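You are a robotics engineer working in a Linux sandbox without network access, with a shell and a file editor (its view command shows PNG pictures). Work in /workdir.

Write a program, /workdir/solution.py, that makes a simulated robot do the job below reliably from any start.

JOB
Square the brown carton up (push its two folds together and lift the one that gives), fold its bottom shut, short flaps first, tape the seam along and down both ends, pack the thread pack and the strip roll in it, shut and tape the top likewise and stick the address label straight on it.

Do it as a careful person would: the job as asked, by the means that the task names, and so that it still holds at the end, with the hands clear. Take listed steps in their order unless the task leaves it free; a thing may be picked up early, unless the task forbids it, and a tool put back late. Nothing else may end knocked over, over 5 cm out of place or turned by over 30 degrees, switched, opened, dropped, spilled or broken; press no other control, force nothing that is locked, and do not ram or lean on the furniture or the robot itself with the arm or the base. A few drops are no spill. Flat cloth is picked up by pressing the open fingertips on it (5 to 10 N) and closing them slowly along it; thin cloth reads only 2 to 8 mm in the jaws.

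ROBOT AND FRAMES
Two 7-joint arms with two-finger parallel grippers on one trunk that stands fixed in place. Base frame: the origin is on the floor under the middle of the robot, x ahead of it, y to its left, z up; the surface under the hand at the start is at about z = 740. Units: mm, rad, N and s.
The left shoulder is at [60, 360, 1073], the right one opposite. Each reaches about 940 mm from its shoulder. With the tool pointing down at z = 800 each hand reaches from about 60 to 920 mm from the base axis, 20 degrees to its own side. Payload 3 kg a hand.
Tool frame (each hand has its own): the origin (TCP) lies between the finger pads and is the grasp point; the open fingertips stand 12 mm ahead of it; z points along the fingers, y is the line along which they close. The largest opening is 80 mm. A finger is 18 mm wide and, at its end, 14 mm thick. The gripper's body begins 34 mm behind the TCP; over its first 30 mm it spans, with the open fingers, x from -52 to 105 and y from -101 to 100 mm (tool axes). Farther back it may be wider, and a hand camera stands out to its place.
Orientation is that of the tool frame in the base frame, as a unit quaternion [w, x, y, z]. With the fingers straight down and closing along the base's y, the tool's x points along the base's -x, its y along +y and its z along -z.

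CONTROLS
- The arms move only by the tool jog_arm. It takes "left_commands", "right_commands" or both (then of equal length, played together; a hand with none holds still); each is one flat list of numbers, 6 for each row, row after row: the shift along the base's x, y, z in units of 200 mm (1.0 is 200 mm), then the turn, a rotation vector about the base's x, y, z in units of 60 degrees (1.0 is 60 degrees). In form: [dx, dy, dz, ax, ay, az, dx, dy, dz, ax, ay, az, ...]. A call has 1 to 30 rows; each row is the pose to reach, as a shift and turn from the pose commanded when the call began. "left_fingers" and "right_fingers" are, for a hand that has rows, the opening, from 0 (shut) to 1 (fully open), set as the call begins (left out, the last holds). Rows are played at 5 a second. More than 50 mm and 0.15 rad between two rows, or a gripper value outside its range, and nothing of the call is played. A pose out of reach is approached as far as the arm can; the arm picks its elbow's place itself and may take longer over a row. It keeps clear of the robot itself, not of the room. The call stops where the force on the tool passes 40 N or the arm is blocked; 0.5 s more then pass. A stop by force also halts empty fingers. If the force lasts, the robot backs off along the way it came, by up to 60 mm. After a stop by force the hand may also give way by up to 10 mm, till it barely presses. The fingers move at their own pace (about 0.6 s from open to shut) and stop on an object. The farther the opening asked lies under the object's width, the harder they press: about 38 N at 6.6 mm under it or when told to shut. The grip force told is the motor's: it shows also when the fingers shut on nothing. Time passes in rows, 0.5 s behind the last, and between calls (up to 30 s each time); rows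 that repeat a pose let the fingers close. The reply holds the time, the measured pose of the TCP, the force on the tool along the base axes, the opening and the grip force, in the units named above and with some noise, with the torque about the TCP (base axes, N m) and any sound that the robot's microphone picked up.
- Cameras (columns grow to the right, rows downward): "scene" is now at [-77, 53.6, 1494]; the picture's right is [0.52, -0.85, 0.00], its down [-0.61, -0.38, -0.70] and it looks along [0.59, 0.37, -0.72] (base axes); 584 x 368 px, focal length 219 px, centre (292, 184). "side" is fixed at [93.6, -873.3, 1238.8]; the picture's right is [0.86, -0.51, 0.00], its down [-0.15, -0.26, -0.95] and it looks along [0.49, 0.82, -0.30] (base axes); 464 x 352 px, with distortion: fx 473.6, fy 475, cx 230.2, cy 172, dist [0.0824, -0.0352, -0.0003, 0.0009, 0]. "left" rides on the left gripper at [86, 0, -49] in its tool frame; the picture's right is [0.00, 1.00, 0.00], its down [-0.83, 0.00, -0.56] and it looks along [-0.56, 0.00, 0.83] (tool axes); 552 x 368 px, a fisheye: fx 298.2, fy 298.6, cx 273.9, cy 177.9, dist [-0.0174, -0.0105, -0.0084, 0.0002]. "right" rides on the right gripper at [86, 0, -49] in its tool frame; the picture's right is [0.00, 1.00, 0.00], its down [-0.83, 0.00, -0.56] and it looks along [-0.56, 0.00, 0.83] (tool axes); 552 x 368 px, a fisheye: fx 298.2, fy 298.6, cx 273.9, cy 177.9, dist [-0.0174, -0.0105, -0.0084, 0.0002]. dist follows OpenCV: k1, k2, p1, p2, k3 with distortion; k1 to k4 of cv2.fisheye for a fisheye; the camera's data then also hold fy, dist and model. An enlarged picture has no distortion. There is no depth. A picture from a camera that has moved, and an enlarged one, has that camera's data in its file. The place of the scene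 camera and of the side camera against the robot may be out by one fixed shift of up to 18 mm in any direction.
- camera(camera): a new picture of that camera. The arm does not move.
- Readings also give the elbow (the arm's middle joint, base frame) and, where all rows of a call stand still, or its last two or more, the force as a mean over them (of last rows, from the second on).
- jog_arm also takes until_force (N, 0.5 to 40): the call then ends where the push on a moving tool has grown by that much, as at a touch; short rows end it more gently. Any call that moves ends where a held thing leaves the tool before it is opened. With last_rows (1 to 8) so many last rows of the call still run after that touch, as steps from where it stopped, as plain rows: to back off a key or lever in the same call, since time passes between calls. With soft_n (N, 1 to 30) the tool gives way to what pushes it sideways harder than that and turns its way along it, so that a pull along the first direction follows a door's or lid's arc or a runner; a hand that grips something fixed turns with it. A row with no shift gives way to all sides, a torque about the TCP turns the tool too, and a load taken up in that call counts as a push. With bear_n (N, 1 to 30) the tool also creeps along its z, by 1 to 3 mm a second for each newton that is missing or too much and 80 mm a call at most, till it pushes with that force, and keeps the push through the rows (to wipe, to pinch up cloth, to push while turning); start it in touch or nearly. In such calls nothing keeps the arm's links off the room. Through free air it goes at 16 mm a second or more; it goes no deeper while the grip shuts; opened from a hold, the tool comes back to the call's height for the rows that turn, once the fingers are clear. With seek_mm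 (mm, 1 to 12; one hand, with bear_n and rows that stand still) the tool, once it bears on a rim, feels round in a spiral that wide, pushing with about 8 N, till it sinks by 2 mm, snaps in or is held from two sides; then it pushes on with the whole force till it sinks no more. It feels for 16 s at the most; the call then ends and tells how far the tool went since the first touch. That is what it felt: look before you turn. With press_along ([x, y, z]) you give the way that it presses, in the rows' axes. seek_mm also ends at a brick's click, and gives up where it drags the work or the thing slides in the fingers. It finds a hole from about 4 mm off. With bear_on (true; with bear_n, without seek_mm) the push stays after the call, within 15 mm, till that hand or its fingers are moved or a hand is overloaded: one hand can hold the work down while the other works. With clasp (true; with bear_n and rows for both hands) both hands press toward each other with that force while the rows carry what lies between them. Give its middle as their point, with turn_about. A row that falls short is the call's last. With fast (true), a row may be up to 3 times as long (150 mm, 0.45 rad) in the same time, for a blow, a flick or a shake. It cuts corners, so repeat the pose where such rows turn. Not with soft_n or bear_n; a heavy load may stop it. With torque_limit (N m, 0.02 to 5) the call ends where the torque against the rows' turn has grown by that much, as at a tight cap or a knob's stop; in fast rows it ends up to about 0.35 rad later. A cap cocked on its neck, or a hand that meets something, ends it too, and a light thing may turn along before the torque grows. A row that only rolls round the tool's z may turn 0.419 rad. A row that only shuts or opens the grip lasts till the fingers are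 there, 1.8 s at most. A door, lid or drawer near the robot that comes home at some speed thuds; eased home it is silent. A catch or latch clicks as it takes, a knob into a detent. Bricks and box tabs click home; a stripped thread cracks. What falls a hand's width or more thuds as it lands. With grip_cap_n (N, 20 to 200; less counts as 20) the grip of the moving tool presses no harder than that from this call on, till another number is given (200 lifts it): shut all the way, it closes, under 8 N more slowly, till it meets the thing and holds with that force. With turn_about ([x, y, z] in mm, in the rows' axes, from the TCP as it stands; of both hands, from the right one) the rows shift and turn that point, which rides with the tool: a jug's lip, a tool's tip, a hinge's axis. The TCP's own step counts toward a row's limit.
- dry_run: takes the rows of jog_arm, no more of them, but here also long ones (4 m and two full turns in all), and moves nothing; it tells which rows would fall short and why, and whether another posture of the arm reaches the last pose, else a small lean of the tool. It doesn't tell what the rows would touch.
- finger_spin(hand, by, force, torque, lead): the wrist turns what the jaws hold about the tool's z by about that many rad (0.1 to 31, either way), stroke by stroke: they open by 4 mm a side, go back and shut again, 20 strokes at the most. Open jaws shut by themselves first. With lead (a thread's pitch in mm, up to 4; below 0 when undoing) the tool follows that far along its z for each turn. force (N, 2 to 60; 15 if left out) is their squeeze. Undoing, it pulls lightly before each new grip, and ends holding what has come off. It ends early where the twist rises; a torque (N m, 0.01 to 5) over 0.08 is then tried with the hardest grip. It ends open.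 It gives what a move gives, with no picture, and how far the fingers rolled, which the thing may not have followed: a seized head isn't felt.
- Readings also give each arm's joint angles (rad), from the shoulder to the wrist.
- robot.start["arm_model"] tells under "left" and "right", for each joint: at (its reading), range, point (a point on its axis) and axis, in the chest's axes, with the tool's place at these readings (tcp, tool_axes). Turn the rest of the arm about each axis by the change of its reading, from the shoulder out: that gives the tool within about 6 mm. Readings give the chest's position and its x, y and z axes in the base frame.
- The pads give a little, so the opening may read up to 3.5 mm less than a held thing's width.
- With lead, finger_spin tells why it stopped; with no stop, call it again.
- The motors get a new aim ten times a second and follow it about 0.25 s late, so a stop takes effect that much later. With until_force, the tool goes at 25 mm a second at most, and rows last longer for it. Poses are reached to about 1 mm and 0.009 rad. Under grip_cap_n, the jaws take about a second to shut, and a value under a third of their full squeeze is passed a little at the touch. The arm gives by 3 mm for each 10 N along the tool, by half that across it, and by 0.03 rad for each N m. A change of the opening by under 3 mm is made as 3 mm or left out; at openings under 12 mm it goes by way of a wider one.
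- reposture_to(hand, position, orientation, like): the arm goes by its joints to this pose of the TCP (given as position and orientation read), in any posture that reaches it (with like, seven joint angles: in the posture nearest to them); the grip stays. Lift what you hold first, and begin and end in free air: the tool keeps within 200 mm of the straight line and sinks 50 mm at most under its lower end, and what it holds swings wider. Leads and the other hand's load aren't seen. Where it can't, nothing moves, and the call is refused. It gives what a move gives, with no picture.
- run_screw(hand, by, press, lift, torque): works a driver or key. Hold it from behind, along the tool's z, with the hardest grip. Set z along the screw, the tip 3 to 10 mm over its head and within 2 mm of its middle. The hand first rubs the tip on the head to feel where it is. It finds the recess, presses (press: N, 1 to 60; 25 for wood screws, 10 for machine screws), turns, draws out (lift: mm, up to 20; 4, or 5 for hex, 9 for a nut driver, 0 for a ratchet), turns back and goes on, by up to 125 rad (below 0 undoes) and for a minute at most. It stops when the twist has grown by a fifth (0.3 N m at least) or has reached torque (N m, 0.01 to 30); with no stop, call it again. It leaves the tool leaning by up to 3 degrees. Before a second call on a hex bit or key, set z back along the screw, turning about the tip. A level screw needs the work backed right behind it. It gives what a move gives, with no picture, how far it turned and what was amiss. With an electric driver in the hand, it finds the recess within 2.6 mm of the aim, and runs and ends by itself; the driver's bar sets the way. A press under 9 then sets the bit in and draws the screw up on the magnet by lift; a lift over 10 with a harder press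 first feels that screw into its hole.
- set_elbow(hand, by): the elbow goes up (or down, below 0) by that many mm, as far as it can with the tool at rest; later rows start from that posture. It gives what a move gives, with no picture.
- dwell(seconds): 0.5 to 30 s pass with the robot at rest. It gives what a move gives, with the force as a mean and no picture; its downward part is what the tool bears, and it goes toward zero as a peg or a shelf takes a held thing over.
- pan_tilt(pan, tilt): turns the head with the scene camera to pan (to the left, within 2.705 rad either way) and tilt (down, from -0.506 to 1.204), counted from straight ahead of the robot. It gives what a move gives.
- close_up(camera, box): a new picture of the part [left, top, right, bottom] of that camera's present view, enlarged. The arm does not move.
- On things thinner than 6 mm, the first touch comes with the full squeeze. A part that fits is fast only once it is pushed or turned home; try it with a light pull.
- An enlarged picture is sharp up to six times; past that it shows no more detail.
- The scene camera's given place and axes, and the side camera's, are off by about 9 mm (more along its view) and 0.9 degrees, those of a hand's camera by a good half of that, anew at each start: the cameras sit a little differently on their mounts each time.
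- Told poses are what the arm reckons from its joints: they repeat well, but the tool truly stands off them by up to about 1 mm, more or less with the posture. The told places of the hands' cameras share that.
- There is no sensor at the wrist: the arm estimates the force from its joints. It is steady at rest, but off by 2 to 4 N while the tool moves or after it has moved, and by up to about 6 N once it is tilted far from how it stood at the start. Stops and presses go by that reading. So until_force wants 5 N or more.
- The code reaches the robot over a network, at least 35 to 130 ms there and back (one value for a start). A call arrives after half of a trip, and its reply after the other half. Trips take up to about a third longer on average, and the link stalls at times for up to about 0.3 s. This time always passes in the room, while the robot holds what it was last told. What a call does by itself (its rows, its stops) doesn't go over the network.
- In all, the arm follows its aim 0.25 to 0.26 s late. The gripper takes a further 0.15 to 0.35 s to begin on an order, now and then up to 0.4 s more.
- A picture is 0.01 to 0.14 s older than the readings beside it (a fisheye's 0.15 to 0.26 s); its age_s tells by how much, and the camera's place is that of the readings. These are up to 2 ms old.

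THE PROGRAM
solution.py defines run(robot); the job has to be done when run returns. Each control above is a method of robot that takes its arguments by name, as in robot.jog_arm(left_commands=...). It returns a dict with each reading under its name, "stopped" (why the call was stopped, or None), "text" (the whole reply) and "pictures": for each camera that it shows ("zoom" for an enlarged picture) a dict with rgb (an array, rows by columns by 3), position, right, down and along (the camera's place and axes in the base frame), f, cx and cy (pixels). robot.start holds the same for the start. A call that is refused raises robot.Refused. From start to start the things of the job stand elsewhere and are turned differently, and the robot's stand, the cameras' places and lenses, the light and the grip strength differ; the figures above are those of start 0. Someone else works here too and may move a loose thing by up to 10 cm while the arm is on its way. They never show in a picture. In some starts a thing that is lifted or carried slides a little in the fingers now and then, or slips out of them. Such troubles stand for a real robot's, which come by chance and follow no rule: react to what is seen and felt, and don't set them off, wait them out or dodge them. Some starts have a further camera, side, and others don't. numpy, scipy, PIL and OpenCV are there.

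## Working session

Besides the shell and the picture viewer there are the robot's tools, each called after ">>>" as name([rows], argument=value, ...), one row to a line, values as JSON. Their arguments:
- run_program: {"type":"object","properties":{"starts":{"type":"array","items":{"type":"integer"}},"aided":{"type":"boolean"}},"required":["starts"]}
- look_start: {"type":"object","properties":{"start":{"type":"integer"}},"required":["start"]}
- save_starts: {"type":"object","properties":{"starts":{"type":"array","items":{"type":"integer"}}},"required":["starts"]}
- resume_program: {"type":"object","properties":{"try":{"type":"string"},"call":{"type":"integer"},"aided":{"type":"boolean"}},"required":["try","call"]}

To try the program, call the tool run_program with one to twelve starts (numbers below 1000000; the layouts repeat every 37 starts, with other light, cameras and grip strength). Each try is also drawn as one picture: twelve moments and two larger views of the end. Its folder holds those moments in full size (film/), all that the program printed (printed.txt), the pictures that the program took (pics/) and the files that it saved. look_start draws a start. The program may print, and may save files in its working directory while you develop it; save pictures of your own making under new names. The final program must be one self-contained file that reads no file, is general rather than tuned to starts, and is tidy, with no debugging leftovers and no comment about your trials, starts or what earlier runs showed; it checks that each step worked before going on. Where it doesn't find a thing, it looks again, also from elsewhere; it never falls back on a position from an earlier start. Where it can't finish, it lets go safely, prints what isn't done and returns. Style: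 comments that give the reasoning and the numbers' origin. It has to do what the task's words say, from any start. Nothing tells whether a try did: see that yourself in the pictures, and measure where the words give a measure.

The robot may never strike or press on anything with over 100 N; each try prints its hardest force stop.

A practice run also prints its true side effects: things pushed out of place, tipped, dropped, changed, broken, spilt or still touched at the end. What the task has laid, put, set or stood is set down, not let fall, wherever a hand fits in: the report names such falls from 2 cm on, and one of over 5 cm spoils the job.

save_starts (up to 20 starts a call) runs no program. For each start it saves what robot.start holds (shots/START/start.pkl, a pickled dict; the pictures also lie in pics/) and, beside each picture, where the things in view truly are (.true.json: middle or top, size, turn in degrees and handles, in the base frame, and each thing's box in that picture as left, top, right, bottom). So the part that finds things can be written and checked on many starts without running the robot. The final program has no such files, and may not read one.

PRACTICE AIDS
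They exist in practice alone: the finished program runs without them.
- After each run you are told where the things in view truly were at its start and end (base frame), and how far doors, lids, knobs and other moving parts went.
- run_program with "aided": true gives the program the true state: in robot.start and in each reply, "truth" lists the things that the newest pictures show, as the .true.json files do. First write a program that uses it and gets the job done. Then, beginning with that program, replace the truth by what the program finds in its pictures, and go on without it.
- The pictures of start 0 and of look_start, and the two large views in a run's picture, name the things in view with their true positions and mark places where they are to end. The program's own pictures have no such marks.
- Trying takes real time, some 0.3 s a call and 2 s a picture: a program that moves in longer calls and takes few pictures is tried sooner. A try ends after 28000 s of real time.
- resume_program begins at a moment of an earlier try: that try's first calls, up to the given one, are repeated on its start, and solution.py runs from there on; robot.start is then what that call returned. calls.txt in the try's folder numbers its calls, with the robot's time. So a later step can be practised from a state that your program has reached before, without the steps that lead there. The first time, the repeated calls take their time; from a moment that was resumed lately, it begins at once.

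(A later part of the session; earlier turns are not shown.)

```bash
cd /workdir; wc src/*.py; cat src/f_job.py
```

```text
   68   344  2156 src/a_geom.py
  209  1312 10121 src/b_vision.py
   85   867  5565 src/c_things.py
  267  1921 14056 src/d_arms.py
   41   214  1651 src/e_plan.py
 1038  6845 57950 src/f_job.py
 1708 11503 91499 total

# ---------------------------------------------------------------- the job

BOTH = (LEFT, RIGHT)
GOODS = (PACK, ROLL)
LEFT_YAWS = range(-180, 91, 15)     # as the left wrist can turn
PLAY = 18       # the jaws open this much wider than the thing
GUN_READY = gun_pose(vec(100, -250, 980), -25)      # upright beside the work place
FINGER_ROOM = block((-24, 24), (-55, 55), (0,))
BY_LEAFLET = (CELLS[..., 0] > 690) & (CELLS[..., 1] > -310)     # the leaflet stands somewhere behind the work place
CARTON_PLAN = block((-HALF_LONG, HALF_LONG), (-HALF_WIDE, HALF_WIDE), (0,))
IN_THE_OPEN = vec(500, -300)        # with its roll here, the hand gets at a fallen gun from any side


class Job:
    def __init__(self, robot):
        self.arms = Arms(robot)
        self.cameras = {name: Camera() for name in ("scene", *BOTH)}
        self.where = {}         # thing: where it was last seen
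        self.lie = {thing: thing.lies[0] for thing in THINGS}
        self.fallen = {FALLEN_GUN}      # things that have slipped out, and so may lie otherwise
        self.held = {}          # hand: thing
        self.bench = None       # the work place
        self.carton = None      # the opened carton's place
        self.middle = None      # the height of its middle while it is taped
        self.wall = None        # y of the wall on the left
        self.packed = None      # where in the carton the last packed thing lies
        self.home = {}          # thing: its place, and the hand's position and yaw, to put it back

    def steps(self):
        return [("draw the flat carton to the work place", self.lay_out),
                ("square the carton up", self.square_up),
                ("stand it bottom up", self.stand_up),
                ("fold the bottom's short flaps", self.fold_bottom_ends),
                ("fold the bottom's long flaps", self.fold_bottom_sides),
                ("tape the bottom", lambda: self.seal(ON_FLAPS)),
                ("turn the carton upright", self.turn_over),
                ("spread the top's long flaps", self.spread),
                ("pack the thread pack", lambda: self.pack(PACK)),
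                ("pack the strip roll", lambda: self.pack(ROLL)),
                ("fold the top shut", self.fold_top),
                ("tape the top", lambda: self.seal(ON_BOTTOM)),
                ("stick the label on", self.label)]

    # ------------------------------------------------------------ finding things

    def view(self, name):
        self.arms.call("dwell", seconds=0.5)        # a picture may be 0.26 s old
        picture = self.arms.call("camera", camera=name)["pictures"][name]
        return View(picture, self.cameras[name], self.arms.opening(name) if name in BOTH else None)

    def lift_clear(self, hands):
        """Up to where a swing passes over all that is on the table."""
        self.arms.rise(hands, 860 if self.carton is None else 975)

    def rest(self, hands=BOTH):
        """Out of the other hand's way, and of the head's view of the table."""
        self.lift_clear(hands)
        for hand in hands:
            self.arms.hover(hand, vec(400, 360 * dict(SIDES)[hand], 1080))

    def lies(self, thing):
        return thing.lies if thing in self.fallen else thing.lies[:1]

    def outline_of(self, thing):
        return footprint(self.lie[thing].solids, [self.where[thing]])

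    def survey(self, things, again=False):
        """Rough places from the head, whose mount may put them 60 mm out; asked again, from the hands too."""
        self.arms.call("pan_tilt", pan=0.1 * again, tilt=0.85)
        self.rest()
        views = [self.view("scene")]
        if again:
            self.arms.move(pair((vec(560, 280, 1180), down())))
            views += [self.view(hand) for hand in BOTH]
        for thing in things:
            middle, reach = ((660, 190), (340, 340)) if thing.hand == LEFT else ((620, -280), (380, 230))
            if again and thing is FALLEN_GUN:       # it may lie anywhere about the carton
                middle, reach = (600, -80), (400, 430)
            place, mark = max((search(v, thing.colour, lie.solids, vec(*middle), vec(*reach), lie.yaws, lie.plate)
                               for v in views for lie in self.lies(thing)), key=lambda found: found[1])
            if mark > 0.3:
                self.where[thing] = place
            dbg(self, "survey", thing.name, place, mark)

    def spot(self, thing, reach):
        """The thing's place in a new picture of its hand, near where it was last seen, or None."""
        view = self.view(thing.hand)

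        def match(lie):
            place = self.where[thing]
            yaws = np.add(lie.yaws, place[2] * (thing is GUN))      # its reds alone don't tell head from tail
            for span in (reach, 20) if reach else ():
                place, mark = search(view, thing.colour, lie.solids, place, span, yaws, lie.plate)
                if mark < 0.25:
                    return -1, None, lie
            if lie.plate is None:
                place, mark = fit([view], thing.colour, rigid(lie.solids), place, (20, 20, 10), (10, 6, 4, 4))
            return mark, place, lie

        share, place, lie = max(map(match, self.lies(thing) if reach else [self.lie[thing]]), key=lambda found: found[0])
        if share < (0.4 if view.camera.mount.any() else 0):        # till the mount is known, no outline fits well
            return None
        self.lie[thing] = lie
        if thing is FLAT:
            # The slots between the upper layer's flaps, 30 left of the middle, tell which way round it lies.
            slots = [block(np.r_[-105:-55:5, 60:110:5], (y - 6, y - 3, y, y + 3, y + 6), (750,)) for y in (30, -30)]
            light = [sample(view.light, view.pixels(placed(s, place))[None]).reshape(-1, 5) for s in slots]
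            depth = [np.mean(rows.max(1) - rows.min(1)) for rows in light]
            place[2] = wrap(place[2] + 180 * (depth[1] > depth[0]) + 45) - 45
        self.where[thing] = place
        return place

    def find(self, thing):
        """Looks at the thing from above till it is seen where it was expected. The gun is looked at from its
        tail; fallen, it may have bounced far, and is looked for from the right, where the carton hides least."""
        for attempt in range(8):
            if thing not in self.where:
                self.survey([thing], again=attempt > 1)
                continue
            guess = self.where[thing]
            yaw = {GUN: guess[2], FALLEN_GUN: 90}.get(thing, 0)
            self.lift_clear([thing.hand])
            self.arms.hover(thing.hand, placed(vec(-thing.back, 0, thing.look_height), (*guess[:2], yaw)), yaw)
            self.arms.grip(thing.hand, 80)
            place = self.spot(thing, 200 if thing is FALLEN_GUN else 130)
            if place is None:
                del self.where[thing]
            elif np.linalg.norm((place - guess)[:2]) < 35:
                return place
        raise Trouble(f"the {thing.name} isn't to be seen")

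    def still_at(self, thing, place, tolerance):
        seen = self.spot(thing, reach=0)
        return seen is not None and np.linalg.norm((seen - place)[:2]) < tolerance

    def overview(self):
        """Looks over the table from high up. Gives its bare cells, and where its front edge and the wall are."""
        self.lift_clear([LEFT])
        self.arms.hover(LEFT, vec(380, 250, 1230))
        view = self.view(LEFT)
        red, blue, light, seen = view.from_above(
            np.dstack([view.red, view.blue, view.light, view.usable]), CELLS, TABLE).transpose(2, 0, 1)
        xs, ys, seen = CELLS[:, 0, 0], CELLS[0, :, 1], seen > 0.99
        # Shadows on the table are down to -0.45 in light and -0.12 in blue; the floor is darker still.
        bare = seen & (np.abs(red) < 0.12) & (np.abs(blue) < 0.19) & (light > -0.65) & (light < 0.33)
        floor = (seen & (light < -0.7))[:, np.abs(ys - 100) < 150].mean(1) > 0.6
        # The wall is less blue than the table, and dark at its foot.
        across = np.median((blue + 0.3 * light)[np.abs(xs - 600) < 200], axis=0)
        fall = (across[:-3] - across[3:]) * (ys[:-3] > 480)
        return cv2.medianBlur(np.uint8(bare), 3) > 0, xs[floor & (xs < 400)].max(initial=0), ys[fall.argmax() + 1]

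    def calibrate(self, flat):
        """Each hand sees the flat carton from three sides; only the true mounts make all six views agree."""
        views = []
        for hand, side in SIDES:
            self.arms.grip(hand, 80)
            for yaw in (0, -50 * side, -100 * side):
                self.arms.hover(hand, placed(vec(-FLAT.back, 0, FLAT.look_height), (*flat[:2], yaw)), yaw)
                views.append(self.view(hand))
            self.rest([hand])

        def shape(numbers):
            self.cameras[LEFT].mount, self.cameras[RIGHT].mount = numbers[3:9], numbers[9:]
            return rigid(FLAT.solids)(numbers[:3])

        before = np.r_[flat, self.cameras[LEFT].mount, self.cameras[RIGHT].mount]
        numbers, share = fit(views, brown, shape, before, (15, 15, 4, *(5, 5, 10, 0.6, 0.6, 0.6) * 2))
        shape(numbers if share > 0.6 else before)
        if share > 0.6:
            self.where[FLAT] = numbers[:3]
        return share > 0.6

    def measure(self, top, shape, guess, doubt):
        """Both hands look at the carton from either side, and its place is fitted along with the further
        numbers of shape(place, numbers), which are returned."""
        poses = pair((vec(0, 114, top + 230), down(-90)))
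        self.arms.rise(BOTH, top + 130)
        for hand, side in SIDES:
            self.arms.hover(hand, placed(poses[hand][0] + 40 * side * Y, (*self.carton[:2], 0)), -90 * side)
        for attempt in range(2):
            self.arms.move(poses, at=(*self.carton[:2], 25 * attempt), fingers=80)
            views = [self.view(hand) for hand in BOTH]
            # It needn't be where it was left.
            found, _ = search(views[0], brown, shape((0, 0, 0), guess), self.carton, 160, self.carton[2] + np.arange(-45, 46, 5))
            numbers, share = max((fit(views, card, lambda n: shape(n[:3], n[3:]), (*place, *guess), (15, 15, 8, *doubt))
                                  for place in (self.carton, found)), key=lambda fitted: fitted[1])
            dbg(self, "measured", numbers, "%.2f" % share, "found", found - numbers[:3])
            if share > 0.6:
                self.carton = numbers[:3]
                return numbers[3:]
        raise Trouble("the carton doesn't look as it should")

    def measure_flaps(self, middle, short, long, hidden=False):
        """The angles of the two short and the two long flaps on top, which should be about as given."""
        return self.measure(middle + LONG_HINGE + FLAP, lambda place, flaps: standing(middle, place, flaps),
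                            (short, short, long, long), (1, 1, 15, 15) if hidden else (15,) * 4)

    def measure_shut(self, middle):
        self.measure(middle + LONG_HINGE + FLAP, lambda place, _: standing(middle, place, [90] * 4), (), ())

    # ------------------------------------------------------------ picking and placing

    def room(self, thing):
        """Each cell's distance from what is in the way of the fingers, and of the hand's body."""
        low = footprint(FEEDER, [self.where[LABEL]]) if LABEL in self.where else footprint([], [])
        for other in GOODS:
            if other is not thing and other in self.where:
                low |= self.outline_of(other)
        high = CELLS[..., 1] > self.wall
        if self.carton is not None:
            high |= footprint([block((-108, 108), (-135, 135), (0,))], [self.carton])
        return distance(low), distance(high)

    def roomiest(self, thing, spots, opening):
        """Of these places (x, y, yaw) for the left hand, the one with most room, and whether it fits there."""
        def gaps(spot):
            return [min(room[footprint(part, [spot])].min(), enough) for room, part, enough in parts]

        parts = list(zip(self.room(thing), hand_solids(opening), (12, 20)))
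        best = max(spots, key=lambda spot: sum(gaps(spot)) - abs(spot[2] + 15) / 40)
        return best, min(gaps(best)) > 0

    def grip_on(self, thing, place):
        """The hand's place for gripping it, and whether there is room for that."""
        lie = self.lie[thing]
        if thing is GUN:
            return (*placed(GUN_GRIP * X, place)[:2], place[2]), True
        yaws = [yaw for yaw in place[2] + np.arange(-360, 361, 180) if -185 < yaw < 95] if len(lie.yaws) > 1 else LEFT_YAWS
        # The pack is gripped 15 off its middle, so that it reaches under the far short flap.
        return self.roomiest(thing, [(*placed(-15 * (thing is PACK) * X, (*place[:2], yaw))[:2], yaw) for yaw in yaws],
                             lie.width + PLAY)

    def draw_out(self, thing, place):
        """It has been moved too near something else, so the shut fingers press on it with 7 N and draw it away."""
        arms, solids, room = self.arms, self.lie[thing].solids, np.minimum(*self.room(thing))
        goal = max((place + 40 * vec(cos(a), sin(a), 0) for a in range(0, 360, 30)),
                   key=lambda p: room[footprint(solids, [p])].min())
        (x, y, yaw), _ = self.roomiest(thing, [(*place[:2], yaw) for yaw in LEFT_YAWS], 0)
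        height = max(s[:, 2].max() for s in solids) + 9.5
        arms.hover(LEFT, vec(x, y, height + 180), yaw)
        arms.go(LEFT, (vec(x, y, height + 25), None), fingers=0)
        arms.go(LEFT, (vec(x, y, height), None), (vec(*goal[:2], height), None), step=5)
        self.where[thing] = goal

    def take(self, thing):
        """Picks it up and holds it just over the table. It may be moved while the hand is on its way, so
        the hand looks again just over it, and the jaws must read the right width."""
        arms, hand = self.arms, thing.hand
        for attempt in range(8):
            if thing is GUN and GUN in self.fallen:
                self.right_gun()
            place = self.find(thing)
            (x, y, yaw), fits = self.grip_on(thing, place)
            if not fits and attempt < 4:
                dbg(self, "DRAW", thing.name, place)
                self.draw_out(thing, place)
                continue
            position, width = vec(x, y, self.lie[thing].grip), self.lie[thing].width
            arms.hover(hand, position + 190 * Z, yaw)
            arms.go(hand, (position + 55 * Z, None), fingers=width + PLAY)
            if not self.still_at(thing, place, 6 + attempt / 2):
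                continue
            if arms.go(hand, (position, None), step=8, until_force=10):
                continue
            # The goods are light and soft; the gun needs all the grip there is.
            if abs(arms.grip(hand, 0, grip_cap_n=200 if thing is GUN else 20) - width) < 3:
< truncated lines 275-774 >
...middle."""
        arms = self.arms
        room = distance(footprint([CARTON_PLAN], [self.carton]))
        for yaw, aside in ((0, 0), (90, -20 * Y), (180, 20 * X)):
            route = [vec(x, y, yaw) + aside for x, y in (roll[:2], (roll[0], min(roll[1], -200)), IN_THE_OPEN)]
            if room[footprint(hand_solids(0)[1], along(route))].min() > 10:
                break
        else:
            raise Trouble("the tape gun has fallen where the hand doesn't fit")
        arms.hover(RIGHT, vec(*route[0][:2], 1020), yaw)
        arms.go(RIGHT, (vec(*route[0][:2], 930), None), fingers=0, step=15)
        if arms.go(RIGHT, (roll + aside - 12 * Z, None), step=4, until_force=8):
            height = arms.aim[RIGHT][0][2] - 3
            arms.go(RIGHT, *((vec(x, y, height), None) for x, y, _ in route), step=10)
            self.where[FALLEN_GUN][:2] += IN_THE_OPEN - roll[:2]

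    def topple_gun(self, place, side):
        """Twists it 15 degrees past its tipping point, so high that the hand's body clears the table."""
        arms, turn = self.arms, rot(Y, 6) @ rot(X, -40 * side) @ down()
        arms.grip(RIGHT, 0, grip_cap_n=200)
        self.held[RIGHT] = FALLEN_GUN
        if self.carry(RIGHT, (vec(-45, 20 * side, 790), turn), at=place, turn=4):
            del self.held[RIGHT]
            arms.grip(RIGHT, 70)
            arms.go(RIGHT, (vec(-45, 20 * side, 790) - 80 * turn[:, 2], None), at=place, step=10)

    def flip_gun(self, place):
        """Lifted by its tail in a light grip, the gun swivels till it hangs 20 off the vertical. Then its
        head is set down the other way round, and the tail is lowered."""
        arms, (x, y), length = self.arms, GUN_SPOT, 275       # from that grip to the gun's far end
        arms.grip(RIGHT, 0, grip_cap_n=20)
        self.held[RIGHT] = FALLEN_GUN
        arc = [placed(vec(190 - length * cos(a), 0, 765 + length * sin(a)), place) for a in range(10, 71, 10)]
        up = [(p, None) for p in (*arc, vec(arc[-1][0], min(arc[-1][1], -200), 1040), vec(x, y, 1060))
              if p[2] > self.lie[FALLEN_GUN].grip]
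        over = [(vec(x, y + 110 - length * cos(a), 772 + (length - 10) * sin(a)), rot(X, min(1.15 * a, 70)) @ down(-90))
                for a in range(70, -1, -10)]
        if (self.carry(RIGHT, *up, step=15) and self.carry_over(RIGHT, vec(x, y, 1060), -90)
                and self.carry(RIGHT, *over, step=15, turn=4)):
            del self.held[RIGHT]
            arms.grip(RIGHT, 40)
            self.where[FALLEN_GUN] = vec(x, y - 65, 90)

    def seat(self):
        """By how much the gun has swivelled between the pads and slid towards the fingertips, from its
        handle's edges in the hand's picture. The handle's corners are round, so it looks square."""
        position, turn = self.arms.pose(RIGHT)
        handle = block((-11, 120), (-11.5, 11.5), (-11.5, 11.5))

        def shape(n):
            return [position + (handle @ rot(Z, -n[2]) @ rot(Y, -n[0]) + (0, n[3], n[1])) @ turn.T]

        numbers, _ = fit([self.view(RIGHT)], handle_red, shape, np.zeros(4), (10, 10, 5, 5), (40, 24, 12, 6, 4, 4))
        dbg(self, "seat", numbers, "%.2f" % _)
        return numbers[:2]

    def return_gun(self):
        x, y, _ = self.arms.aim[RIGHT][0] - self.bench
        off_carton = [(vec(x, y, 1100), None), gun_pose(vec(0, -60, 990), 12)] if y > -200 else []
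        self.where[GUN] = vec(*GUN_SPOT, -90)
        if not (self.carry(RIGHT, *off_carton, GUN_READY, at=self.bench) and self.carry(RIGHT, *GUN_RISING[::-1], step=30)):
            self.take(GUN)
        self.put_back(RIGHT)
        self.rest([RIGHT])

    def seal(self, middle):
        self.middle, top = middle, middle + LONG_HINGE + 1.75
        for _ in range(4):
            self.rest()
            self.fetch_gun()
            kept = self.keeps(RIGHT, lambda: self.tape(top))
            self.stand_off(top)
            self.rest([LEFT])
            if kept:
                self.return_gun()
                self.measure_shut(middle)
                self.realign()
                if self.taped(top):
                    return
        raise Trouble("the tape doesn't hold the flaps")

    def taped(self, top):
        """Looks from two opposite corners: the seam and both ends must be redder than the card beside them."""
        self.arms.move(pair((vec(0, 150, top + 140), down(-90))), at=self.carton - (0, 0, 58))
        shares = []
        for hand, side in SIDES:
            view = self.view(hand)
            for line in (block(side * np.arange(0, 96, 5), (0,), (top,)),
                         block((side * HALF_LONG,), (0,), top - np.arange(8, 41, 3))):
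                middle, *beside = (sample(view.red, view.pixels(placed(line + y * Y, self.carton))[None]) for y in (0, -45, 45))
                shares.append(np.mean(middle - np.mean(beside, axis=0) > 0.05))     # tape adds 0.18, or 0.1 seen aslant
                dbg(self, "tape", (100 * (middle - np.mean(beside, axis=0))).astype(int))
        self.arms.move(pair((vec(0, 150, top + 200), down(-90))), at=(*self.carton[:2], 0))
        return min(shares) > 0.7

    def tape(self, top):
        """Runs the gun's roller up the far end, along the seam towards the robot and down the near end.
        Each point is (x, height over the top, lean of the gun[, side that is pressed, force])."""
        arms = self.arms
        shift, length = 4.0, ROLLER[0]       # learnt by touch: the ends' offset along x, the roller's reach
        far, on_top, near, end = X, Z, -X, HALF_LONG + 8.5      # the roller is soft: 8.5 from the wall
        seated = arms.opening(RIGHT)
        deep = 42       # with the tape's loose end, a good half of the wall, as on the leaflet

        def roll(*points, step=5, turn=3):
            """Gives how far (x, z) the roller stays from the last point: 0 if it presses as asked."""
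            arms.go(RIGHT, *(gun_pose(vec(x + shift, 0, top + up), lean, length, seat, *push) for x, up, lean, *push in points),
                    at=self.carton, step=step, turn=turn, hold=1)
            (x, up, _, *push), (position, axes) = points[-1], arms.pose(RIGHT)
            lever = axes @ roller_in_hand(length, seat)
            # A weak grip is levered open: the handle then turns in it by the extra opening over the fingers' 18.
            give = max(arms.opening(RIGHT) - seated - 0.2, 0) / 18 * np.sign(np.cross(lever, sum(push, np.zeros(3)))[1])
            roller = position + rot(Y, np.degrees(give)) @ lever - placed(vec(x + shift, 0, top + up), self.carton)
            dbg(self, "roll", points[-1][:3], roller, "shift %.1f L %.1f" % (shift, length), arms.force(RIGHT), arms.now["right_torque"][1], arms.opening(RIGHT), arms.heard.count("rip"))
            if np.linalg.norm(arms.force(RIGHT)) > 18:
                raise Trouble("the tape gun is caught on the carton")
            return (rot(Z, -self.carton[2]) @ roller)[[0, 2]]

        def lean_on(point):
            nonlocal shift
            for _ in range(7):
                miss = roll(point, step=3)[0]
                shift += miss
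                if abs(miss) < 1:
                    return
            raise Trouble("the roller doesn't find the carton's end")

        self.hold_shut(top, -67)
        # The push on a wall slowly levers a weak grip open, so more is asked towards the end of each wall.
        creep = np.clip(2 * (29 - arms.now["right_grip_force"]), 2, 16)
        for attempt in range(3):
            seat = self.seat()
            roll((end + 21, 60, -15), step=40, turn=8)
            roll((end + 15, -deep, -15), (end + 7, -deep, -20), step=10, turn=4)
            lean_on((end, -deep, -22, (6 + attempt) * far))
            arms.heard = ""
            roll((end, -3 + 0.2 * creep, -22, (6 + attempt + creep) * far), step=7)
            roll((end, -3, -22, 3 * far), step=8)
            if "rip" in arms.heard:
                break
            roll((end + 15, -3, -15), (end + 21, 60, -15), step=10)
            shift += 2
        else:
            raise Trouble("the tape doesn't stick to the carton's end")
        # Round the edge without a push, and down well past the flaps' ends, which would catch the roller.
        roll((end + 2, 10, -22), (end - 2, 19, -20), (92, 18, -15), step=3)
        if abs(roll((89, 12, -15, 7 * on_top), (75, 12, -15, 7 * on_top), step=3)[0]) > 6:
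            raise Trouble("the roller is caught at the carton's edge")
        arms.heard = ""
        self.stand_off(top)
        for x, lean, force in ((55, 5, 10), (10, 12, 10), (-40, 12, 10), (-70, 25, 9), (-90, 42, 6)):
            miss = roll((x, 12, lean, force * on_top), step=6)[1]
            if lean < 20:
                length += 0.6 * miss
                shift -= 0.6 * miss * sin(22)
        if "rip" not in arms.heard:
            raise Trouble("no tape comes off the roll")
        # Pressing on the near end would slide the carton away, so the left hand holds it again.
        self.hold_shut(top, 78)
        roll((-101, 12, 45, 6 * on_top), step=3)
        # Till it bears on the wall, the roller is up to 8 higher than asked, and it mustn't land on the edge.
        roll((-116, 12, 52), (-124, 4, 60), (-122, -13, 62), step=3)
        shift -= 2
        lean_on((-end, -13, 62, 6 * near))
        roll((-end, -deep, 50, (5.5 + 0.75 * creep) * near), step=7)
        arms.heard = ""
        for lean in (46, 42, 38, 34, 30):       # tilting brings the blade onto the tape
            roll((-end, -deep, lean, (2 + 0.75 * creep) * near))
            if "snap" in arms.heard:
                break
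        else:
            raise Trouble("the tape doesn't tear off")
        roll((-end - 25, -deep, lean))

    # ------------------------------------------------------------ the label

    def peel(self):
        """The left hand takes the label by its free end and draws it up off the feeder. Gives the hand's
        turn in the label's axes."""
        arms, end = self.arms, vec(-48, 0, 815)     # 9 in from that end
        for attempt in range(5):
            place = self.find(LABEL)
            turn = peeling(np.clip(22 - place[2], 20, 45))      # keeps the arm's posture, and its elbow off the wall
            arms.swing(LEFT, (end + (-70, 0, 170), turn), PEELING, at=place)
            arms.go(LEFT, (end + (-70, 0, 110), turn), at=place, fingers=36, step=20)
            if not self.still_at(LABEL, place, 7 + attempt):
                continue
            arms.go(LEFT, (end + (-50, 0, 3), turn), at=place, step=20)
            arms.go(LEFT, (end + 3 * Z, turn), (end + 22 * Z, turn), at=place, step=6, hold=1)
            arms.grip(LEFT, 0, grip_cap_n=200)
            arms.go(LEFT, *((end + (-back, 0, up), turn) for back, up in ((10, 40), (25, 70), (40, 110), (60, 200))),
                    at=place, step=10)
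            if self.paper_share(placed(block(range(-20, 51, 10), range(-30, 31, 10), (815,)), place)) < 0.6:
                return turn
        raise Trouble("the label doesn't come off its feeder")

    def paper_share(self, points):
        view = self.view(LEFT)
        likeness = sample(view.likeness(paper), view.pixels(points)[None])
        share = np.sum(likeness > 0) / max(np.count_nonzero(likeness), 1)
        dbg(self, "paper", share)
        return share

    def label(self):
        """The left hand lays the label down, far end first; the right hand presses that end on and then
        dabs all over it. It goes lengthwise beside the seam, as on the leaflet."""
        arms, middle = self.arms, vec(-18, 30, ON_BOTTOM + LONG_HINGE + 1.75)    # leaves the hand's body off the carton
        self.rest()
        turn = self.peel()

        def over(x, y, z, turn=None):
            return middle + (x, y, z), turn

        arms.go(LEFT, over(-18, 100, 150, turn), over(-18, 0, 110), at=self.carton, hold=2)
        # The label hangs from the fingers; they go back as they sink, so that it lies down flat.
        arms.go(LEFT, over(-19, 0, 85), over(-30, 0, 68), over(-39, 0, 48), over(-46, 0, 27), at=self.carton, step=5, hold=1)
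        if self.paper_share(placed(middle + block(range(20, 51, 10), range(-30, 31, 10), (0,)), self.carton)) < 0.5:
            raise Trouble("the label didn't come along")
        arms.go(RIGHT, over(97, -180, 130, down(90)), over(42, 0, 60, down(180)), over(42, 0, 25), at=self.carton, fingers=0)
        arms.go(RIGHT, over(42, 0, 8), at=self.carton, step=3, hold=2)      # 4 into the top, about 12 N
        arms.go(LEFT, over(-45, 0, 29), at=self.carton, fingers=14, hold=3)
        arms.go(LEFT, over(-58, 0, 32), over(-83, 0, 40), at=self.carton, step=3)
        arms.go(RIGHT, over(42, 0, 28), over(110, -110, 60), at=self.carton, step=20)        # lets the left hand rise
        arms.go(LEFT, over(-65, 0, 90), at=self.carton)
        arms.hover(LEFT, vec(400, 360, 1080))
        for x, y in ((17, 0), (-13, 0), (-43, 0), (-43, 22), (0, 22), (43, 22), (43, -22), (0, -22), (-43, -22)):
            arms.go(RIGHT, over(x, y, 28), over(x, y, 17), at=self.carton, step=15)
            arms.go(RIGHT, over(x, y, 8), at=self.carton, step=3, hold=2)
            arms.shift([RIGHT], 20 * Z, step=10)
        arms.go(RIGHT, over(57, -140, 150, down(90)), at=self.carton)
        self.rest([RIGHT])
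        if not self.labelled(middle):
            raise Trouble("the label isn't straight on the carton")
        self.rest()

    def labelled(self, middle):
        self.arms.hover(LEFT, placed(middle + (-50, 0, 170), self.carton))
        self.arms.grip(LEFT, 80)
        aim = vec(*placed(middle, self.carton)[:2], self.carton[2])
        place, share = fit([self.view(LEFT)], paper, rigid([LABEL.solids[0] + (middle[2] - LABEL.top) * Z]), aim, (10, 10, 5))
        dbg(self, "label", place - aim, share)
        return share > 0.5 and abs(place[2] - aim[2]) < 5

    # ------------------------------------------------------------ giving up

    def let_go(self):
        """Puts back what the hands hold and takes them clear, each as far as it can be done."""
        for hand, side in SIDES:
            try:
                if hand not in self.held:
                    self.arms.grip(hand, max(self.arms.opening(hand), 30))
                    self.arms.shift([hand], vec(0, 15 * side, 30), step=5)
                elif hand == RIGHT:
                    self.return_gun()
                else:
                    self.put_back(hand)
                self.rest([hand])
            except (Trouble, self.arms.robot.Refused) as trouble:
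                print(f"The {hand} hand can't get clear: {trouble}")


def run(robot):
    job = Job(robot)
    steps = job.steps()
    for number, (_, step) in enumerate(steps):
        try:
            step()
        except (Trouble, robot.Refused) as trouble:
            print(f"Stopped: {trouble}. Not done: {'; '.join(what for what, _ in steps[number:])}.")
            job.let_go()
            return
    print("The carton is packed, taped and labelled.")
```

```bash
cd /workdir; sed -n 270,560p src/f_job.py
```

```text
                    self.home[thing] = place, position, yaw
                lifting = gun_lifting(vec(x, y, yaw)) if thing is GUN else [(position + 25 * Z, None)]
                if self.carry(hand, *lifting, step=12, turn=4):
                    return place, position, yaw
            arms.grip(hand, 80)
        raise Trouble(f"the {thing.name} can't be picked up")

    def keeps(self, hand, motion):
        """Moves with the held thing. False if it has slipped out."""
        arms, thing, trouble = self.arms, self.held[hand], None
        least = self.lie[thing].width - 6
        try:
            motion()
        except Trouble as stop:
            trouble = stop
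        if trouble or arms.opening(hand) < least:
            # Empty fingers may have been halted, and each move is stopped till they have shut.
            arms.call("jog_arm", **{hand + "_commands": [0.0] * 6, hand + "_fingers": 0})
            arms.call("dwell", seconds=1.5)
        if arms.opening(hand) < least:
            del self.held[hand]
            self.fallen.add(thing)
            self.where[thing] = vec(*arms.pose(hand)[0][:2], 0)
        elif trouble:
            raise trouble
        return hand in self.held

    def carry(self, hand, *poses, **options):
        return self.keeps(hand, lambda: self.arms.go(hand, *poses, **options))

    def carry_over(self, hand, position, yaw):
        return self.keeps(hand, lambda: self.arms.hover(hand, position, yaw))

    def set_down(self, hand):
        """Lowers the held thing onto the table and lets go. False if it slipped out before."""
        arms, lie = self.arms, self.lie[self.held[hand]]
        x, y, z = arms.aim[hand][0]
        done = (self.carry(hand, (vec(x, y, min(z, lie.grip + 20)), None), step=25)
                and self.carry(hand, (vec(x, y, lie.grip - 2), None), step=4, until_force=6))
        if done:
            del self.held[hand]
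            arms.grip(hand, lie.width + PLAY)
        arms.rise([hand], lie.grip + 60)
        return done

    def put_back(self, hand):
        """Brings the held thing to where it came from, picking it up again if it slips out on the way."""
        thing = self.held[hand]
        for _ in range(4):
            place, position, yaw = self.home[thing]
            if thing is GUN:
                over = (self.carry(hand, *gun_route(self.where[GUN], (*position[:2], yaw)), step=30)
                        and self.carry(hand, *gun_lifting(vec(*position[:2], yaw))[::-1], step=12, turn=4))
            else:
                over = (self.carry(hand, (vec(*self.arms.aim[hand][0][:2], 990), None), step=25)
                        and self.carry_over(hand, position + 200 * Z, yaw))
            if over and self.set_down(hand):
                self.where[thing] = place
                return
            self.take(thing)
        raise Trouble(f"the {thing.name} keeps slipping out")

    def clear(self, zones):
        """Sets goods that lie in the first of the zones aside, out of all the zones if there is room."""
        moved = False
        for thing in GOODS:
            for _ in range(3):
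                if not (self.outline_of(thing) & zones[0]).any():
                    break
                target = self.free_place(thing, self.overview()[0], zones)
                if target is None:
                    break
                place, position, yaw = self.take(thing)
                spin = wrap(target[2] + 45, 180) - 45 - yaw
                end = placed(position - vec(*place[:2], 0), (*target[:2], spin))
                if self.carry(LEFT, (position + 190 * Z, None), step=25) and self.carry_over(LEFT, end + 190 * Z, yaw + spin):
                    self.set_down(LEFT)
                    self.where[thing] = vec(*target[:2], wrap(place[2] + spin, 180))
                self.find(thing)
                moved = True
        return moved

    def free_place(self, thing, bare, zones):
        """The nearest bare place out of the zones, with room for the fingers around it."""
        here = self.where[thing]
        taken = ~(bare | (distance(self.outline_of(thing)) < 30)) | footprint(FEEDER, [self.where[LABEL]])
        for other in GOODS:
            if other is not thing:
                taken |= self.outline_of(other) | footprint([FINGER_ROOM], [self.where[other]])
        for count in range(len(zones), 0, -1):
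            options = []
            for yaw in (0, -45, 45, -90):
                own = footprint(self.lie[thing].solids, [(*CELLS[20, 20], yaw)])[:41, :41]
                gripped = own | footprint([FINGER_ROOM], [(*CELLS[20, 20], yaw)])[:41, :41]
                blocked = (cv2.dilate(np.uint8(distance(taken) < 12), np.uint8(gripped))
                           | cv2.dilate(np.uint8(distance(np.any(zones[:count], axis=0)) < 8), np.uint8(own))) > 0
                blocked |= (CELLS[..., 1] > self.wall - 125) | (CELLS[..., 1] < self.bench[1]) | (CELLS[..., 0] > 820)
                cost = np.linalg.norm(CELLS - here[:2], axis=2) + abs(yaw) / 3 + 1e6 * blocked
                if not blocked.all():
                    options.append((cost.min(), (*CELLS[np.unravel_index(cost.argmin(), cost.shape)], yaw)))
            if options:
                return vec(*min(options)[1])
        return None

    # ------------------------------------------------------------ the flat carton

    def lay_out(self):
        """Draws the flat carton to where both hands get all round it, moving goods that are in the way."""
        arms = self.arms
        self.survey(THINGS)
        for hand in BOTH:
            self.view(hand)     # from rest a hand sees mostly table, which gives its camera's tint
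        if not any(self.calibrate(self.find(FLAT)) for _ in range(3)):
            raise Trouble("the hands' pictures of the flat carton don't agree")
        _, edge, self.wall = self.overview()
        dbg(self, "edge", edge, "wall", self.wall)
        # Near enough for both hands to get behind the carton, and all of it on the table. Flat, it is laid
        # 45 further left, which leaves the right hand room beside its wider flat shape.
        self.bench = vec(max(450, edge + 125), 60, 0)
        goal = self.bench + (0, 45, 0)
        # Where the left hand works low down, and where the carton's flaps would be in the way of picking.
        work = footprint([block((-300, 125), (-300, 310), (0,)), block((-300, 45), (0, 400), (0,)),
                          block((-300, 175), (-300, 180), (0,))], [self.bench])
        gun = self.find(GUN)
        self.rest([RIGHT])
        obstacles = footprint(GUN_BODY, [gun]) | footprint(FEEDER, [self.find(LABEL)])
        for thing in GOODS:
            self.find(thing)
        for _ in range(14):
            flat = self.find(FLAT)
            if np.linalg.norm((flat - goal)[:2]) < 10 and abs(flat[2]) < 3:
                self.clear([work])
                if self.calibrate(flat):
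                    return
                continue
            route = drag_route(flat, goal, obstacles)
            if self.clear([distance(footprint(FLAT.solids, along(route))) < 12, work]):
                flat = route[0] = self.find(FLAT)
            # The wrists turn along with it, so at most by 40 degrees a stroke.
            self.drag(route[:3] + [vec(*goal[:2], flat[2] - np.clip(flat[2], -40, 40))])
        raise Trouble("the flat carton doesn't follow the fingers")

    def drag(self, route):
        """Both hands aim 5 into the flat carton, which is some 12 N each, and draw it along the route."""
        arms, twist = self.arms, route[0][2] + (route[-1][2] - route[0][2]) / 2

        def pressing(place, height):
            poses = pair((vec(0, 70, height), down(-90)))
            return {hand: arms.absolute(pose, (*place[:2], place[2] - twist), None) for hand, pose in poses.items()}

        for hand, side in SIDES:
            arms.hover(hand, pressing(route[0], 1000)[hand][0] + 80 * side * Y, route[0][2] - twist - 90 * side)
        arms.move(pressing(route[0], 900), pressing(route[0], 780), fingers=50)
        arms.move(pressing(route[0], 769), step=6)
        arms.move(pressing(route[0], 759), step=2)      # slowly: the table under it doesn't give
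        for start, end in zip(route, route[1:]):
            change = end - start
            count = int(np.ceil(max(np.linalg.norm(change[:2]) / 80, abs(change[2]) / 14)))
            for k in range(count):
                arms.tuck()
                arms.move(pressing(start + change * (k + 1) / count, 759), step=20, turn=4)
        arms.shift(BOTH, 30 * Z, step=15)
        arms.move({hand: (arms.aim[hand][0] + vec(0, 60 * side, 70), None) for hand, side in SIDES})
        self.rest()
        self.where[FLAT] = route[-1]

    def measure_walls(self, angle):
        return self.measure(887, lambda place, n: tube(place, n[0]), [angle], [15])[0]

    def push_open(self):
        """Pushes the folds together and lifts the right one till the walls stand upright. Let go, they sink
        back more than half way."""
        arms, flat = self.arms, self.where[FLAT]
        self.carton = vec(*placed(70 * Y, flat)[:2], flat[2])

        def between(angle, press, lift=0, lean=None):
            lean = np.interp(angle, (15, 45), (10, 25)) if lean is None else lean
            return {LEFT: pusher(angle, press, lift + np.interp(angle, (8, 16), (0, 3)), lean), RIGHT: lifter(angle, press, lift)}

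        arms.swing(LEFT, between(2, -20, 150)[LEFT], PUSHING, at=self.carton)
        arms.hover(RIGHT, placed(vec(0, -200, 1000), flat), 90)
        arms.move(between(2, -20, 50), at=self.carton, fingers=50)
        arms.move(between(2, -20, 8), at=self.carton, step=15)
        # The arms give by 10.5 each at the 25 N that it takes; the higher the fold, the less is needed.
        arms.move(between(2, -20), between(2, 10.5), at=self.carton, step=4, hold=2)
        dbg(self, "squeeze", arms.force(LEFT), arms.force(RIGHT))
        arms.move(*(between(a, np.interp(a, (8, 14, 22, 45, 90), (10.5, 7, 4, 3, 2)))
                    for a in (3.5, 5, 6.5, 8, 10, 12, 14, 16, 19, *range(22, 91, 4))), at=self.carton, hold=1)
        dbg(self, "up", arms.force(LEFT), arms.force(RIGHT))
        arms.move(*(between(a, np.interp(a, (30, 50), (-4, 0)), lean=25) for a in range(85, 29, -5)), at=self.carton)
        arms.move({hand: (arms.aim[hand][0] + vec(0, 25 * side, 5), None) for hand, side in SIDES}, step=8)

    def square_up(self):
        """Opens the carton, then bends it past square so that it stays."""
        arms = self.arms
        self.push_open()
        angle = self.measure_walls(35)
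        start = self.carton

        def slid(poses, a):
            """The carton slides over to the work place before the right hand begins to bear on it."""
            by = np.interp(a, (angle, 72), (0, self.bench[1] - start[1])) * Y
            return {hand: (position + by, turn) for hand, (position, turn) in poses.items()}

        def press(a):
            return np.interp(a, (22, 45, 90, 100), (3, 2, 1.5, 0))

        def astride(a):
            return bender(a, press(a), np.interp(a, (angle, angle + 7, 75, 90, 105, 125), (0, 2, 1, -6, -5, -1)))

        arms.swing(LEFT, pusher(angle, -25, 150, 25), PUSHING, at=start)
        arms.hover(RIGHT, placed(bender(angle, -32, 160)[0], start), start[2])
        arms.move({LEFT: pusher(angle, -25, 40, 25), RIGHT: bender(angle, -32, 55)}, at=start, fingers=50)
        arms.move({LEFT: pusher(angle, -10, 1.5, 25), RIGHT: bender(angle, -32, 0)}, at=start, step=10)
        arms.move({LEFT: pusher(angle, 2.5, 1.5, 25), RIGHT: bender(angle, 2.5, 0)}, at=start, step=6)
        dbg(self, "astride", arms.force(LEFT), arms.force(RIGHT))
        arms.move(*(slid({LEFT: pusher(a, press(a), 1.5, 25), RIGHT: astride(a)}, a) for a in (*np.arange(angle + 5, 87, 5), 89, 93)),
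                  at=start, step=14, hold=1)
        dbg(self, "square", arms.force(LEFT), arms.force(RIGHT))
        arms.shift([LEFT], 12 * Y, step=3)
        arms.shift([LEFT], vec(0, 18, 5))
        arms.shift([LEFT], vec(0, 30, 200))
        self.carton = vec(*placed((self.bench[1] - start[1]) * Y, start)[:2], start[2])
        furthest = 130      # held there for 30 s, the creases come back to square
        for _ in range(3):
            arms.go(RIGHT, *(astride(a) for a in np.linspace(95, furthest, 9)), at=self.carton, step=13, hold=1)
            arms.call("dwell", seconds=30)
            dbg(self, "bent", arms.force(RIGHT))
            arms.go(RIGHT, *(bender(a, press(a), np.interp(a, (95, 125), (2, -1))) for a in np.linspace(furthest - 4, 95, 8)),
                    at=self.carton, step=13, hold=1)
            arms.shift([RIGHT], vec(0, -30, 50), step=15)
            left = self.measure_walls(90)
            if left > 87.5:
                return
            # Not yet square: the right hand alone presses on the top wall and draws it over again.
            furthest = min(furthest + 90 - left, 138)
            self.rest([LEFT])
            position, turn = bender(90, -5, 0)
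            position = position + vec(0, 140 * -cos(left), 140 * (sin(left) - 1))
            arms.go(RIGHT, (position + 100 * Z, turn), (position + 20 * Z, turn), at=self.carton, fingers=50)
            arms.go(RIGHT, (position - 5 * Z, turn), at=self.carton, step=4, hold=1)
        raise Trouble("the carton doesn't stay square")

    # ------------------------------------------------------------ turning the carton

    def tip(self, half, heights, contact, pitch, opening, like=None, by=90):
        """Clasps the carton between the fingertips of both hands, lifts it, tips it away `by` degrees
        and sets it down at the work place. `heights` are its middle's before, on the way and after;
        `contact` is the fingers' place (x, z) from that middle, and `pitch` their turn at the start."""
        arms, start, end = self.arms, self.carton, self.bench

        def clasp(share, height, squeeze):
            place = start + (end - start) * share
            tipped = rot(Z, place[2]) @ rot(Y, by * share)
            turn = rot(Y, pitch) @ rot(X, -80) @ down(90)
            poses = pair((vec(contact[0], half - squeeze, contact[1]) - turn @ vec(9, 0, 12), turn))
            return {hand: (vec(*place[:2], height) + tipped @ p, tipped @ r) for hand, (p, r) in poses.items()}

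        before, lifted, after = heights
        if like:
            for hand, pose in clasp(0, before + 200, -60).items():
                arms.swing(hand, pose, like)
        arms.move(clasp(0, before + 110, -35), fingers=opening)
        arms.move(clasp(0, before, -20), step=25)
        arms.move(clasp(0, before, 8), step=4, hold=2)
        dbg(self, "clasp", arms.force(LEFT), arms.force(RIGHT))
        if arms.force(LEFT)[1] - arms.force(RIGHT)[1] < 12:
            raise Trouble("the carton isn't between the hands")
        arms.move(clasp(0, before + 10, 8), *(clasp(k, lifted, 8) for k in np.linspace(0, 1, 7)), clasp(1, after + 10, 8),
                  step=12, turn=5)
        arms.move(clasp(1, after, 8), step=4, hold=1)
        arms.move(clasp(1, after, -8), step=4)
        arms.move(clasp(1, after, -35), clasp(1, after + 110, -45), step=30)
        self.carton = end.copy()

    def stand_up(self):
        self.tip(HALF_LONG, (TABLE + HALF_WIDE, 893, ON_FLAPS + 2), (0, 25), -45, 70, CLASPING)
        self.carton[2] = 90     # the seam now runs across
        if np.abs(self.measure_flaps(ON_FLAPS, 0, 0)).max() > 20:
            raise Trouble("the carton doesn't stand on its flaps")

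    def turn_over(self):
        self.tip(HALF_WIDE, (ON_FLAPS, 905, TABLE + HALF_LONG), (0, 0), -90, 50, TIPPING)
        self.tip(HALF_WIDE, (TABLE + HALF_LONG, 905, ON_BOTTOM), (-26, 15), -90, 50)
        if np.abs(self.measure_flaps(ON_BOTTOM, 0, 0)).max() > 25:
            raise Trouble("the carton doesn't stand upright")

    # ------------------------------------------------------------ folding

    def fold_bottom_ends(self):
        """The inner finger of each open hand pushes a short flap in and down past shut, so that it stays."""
```

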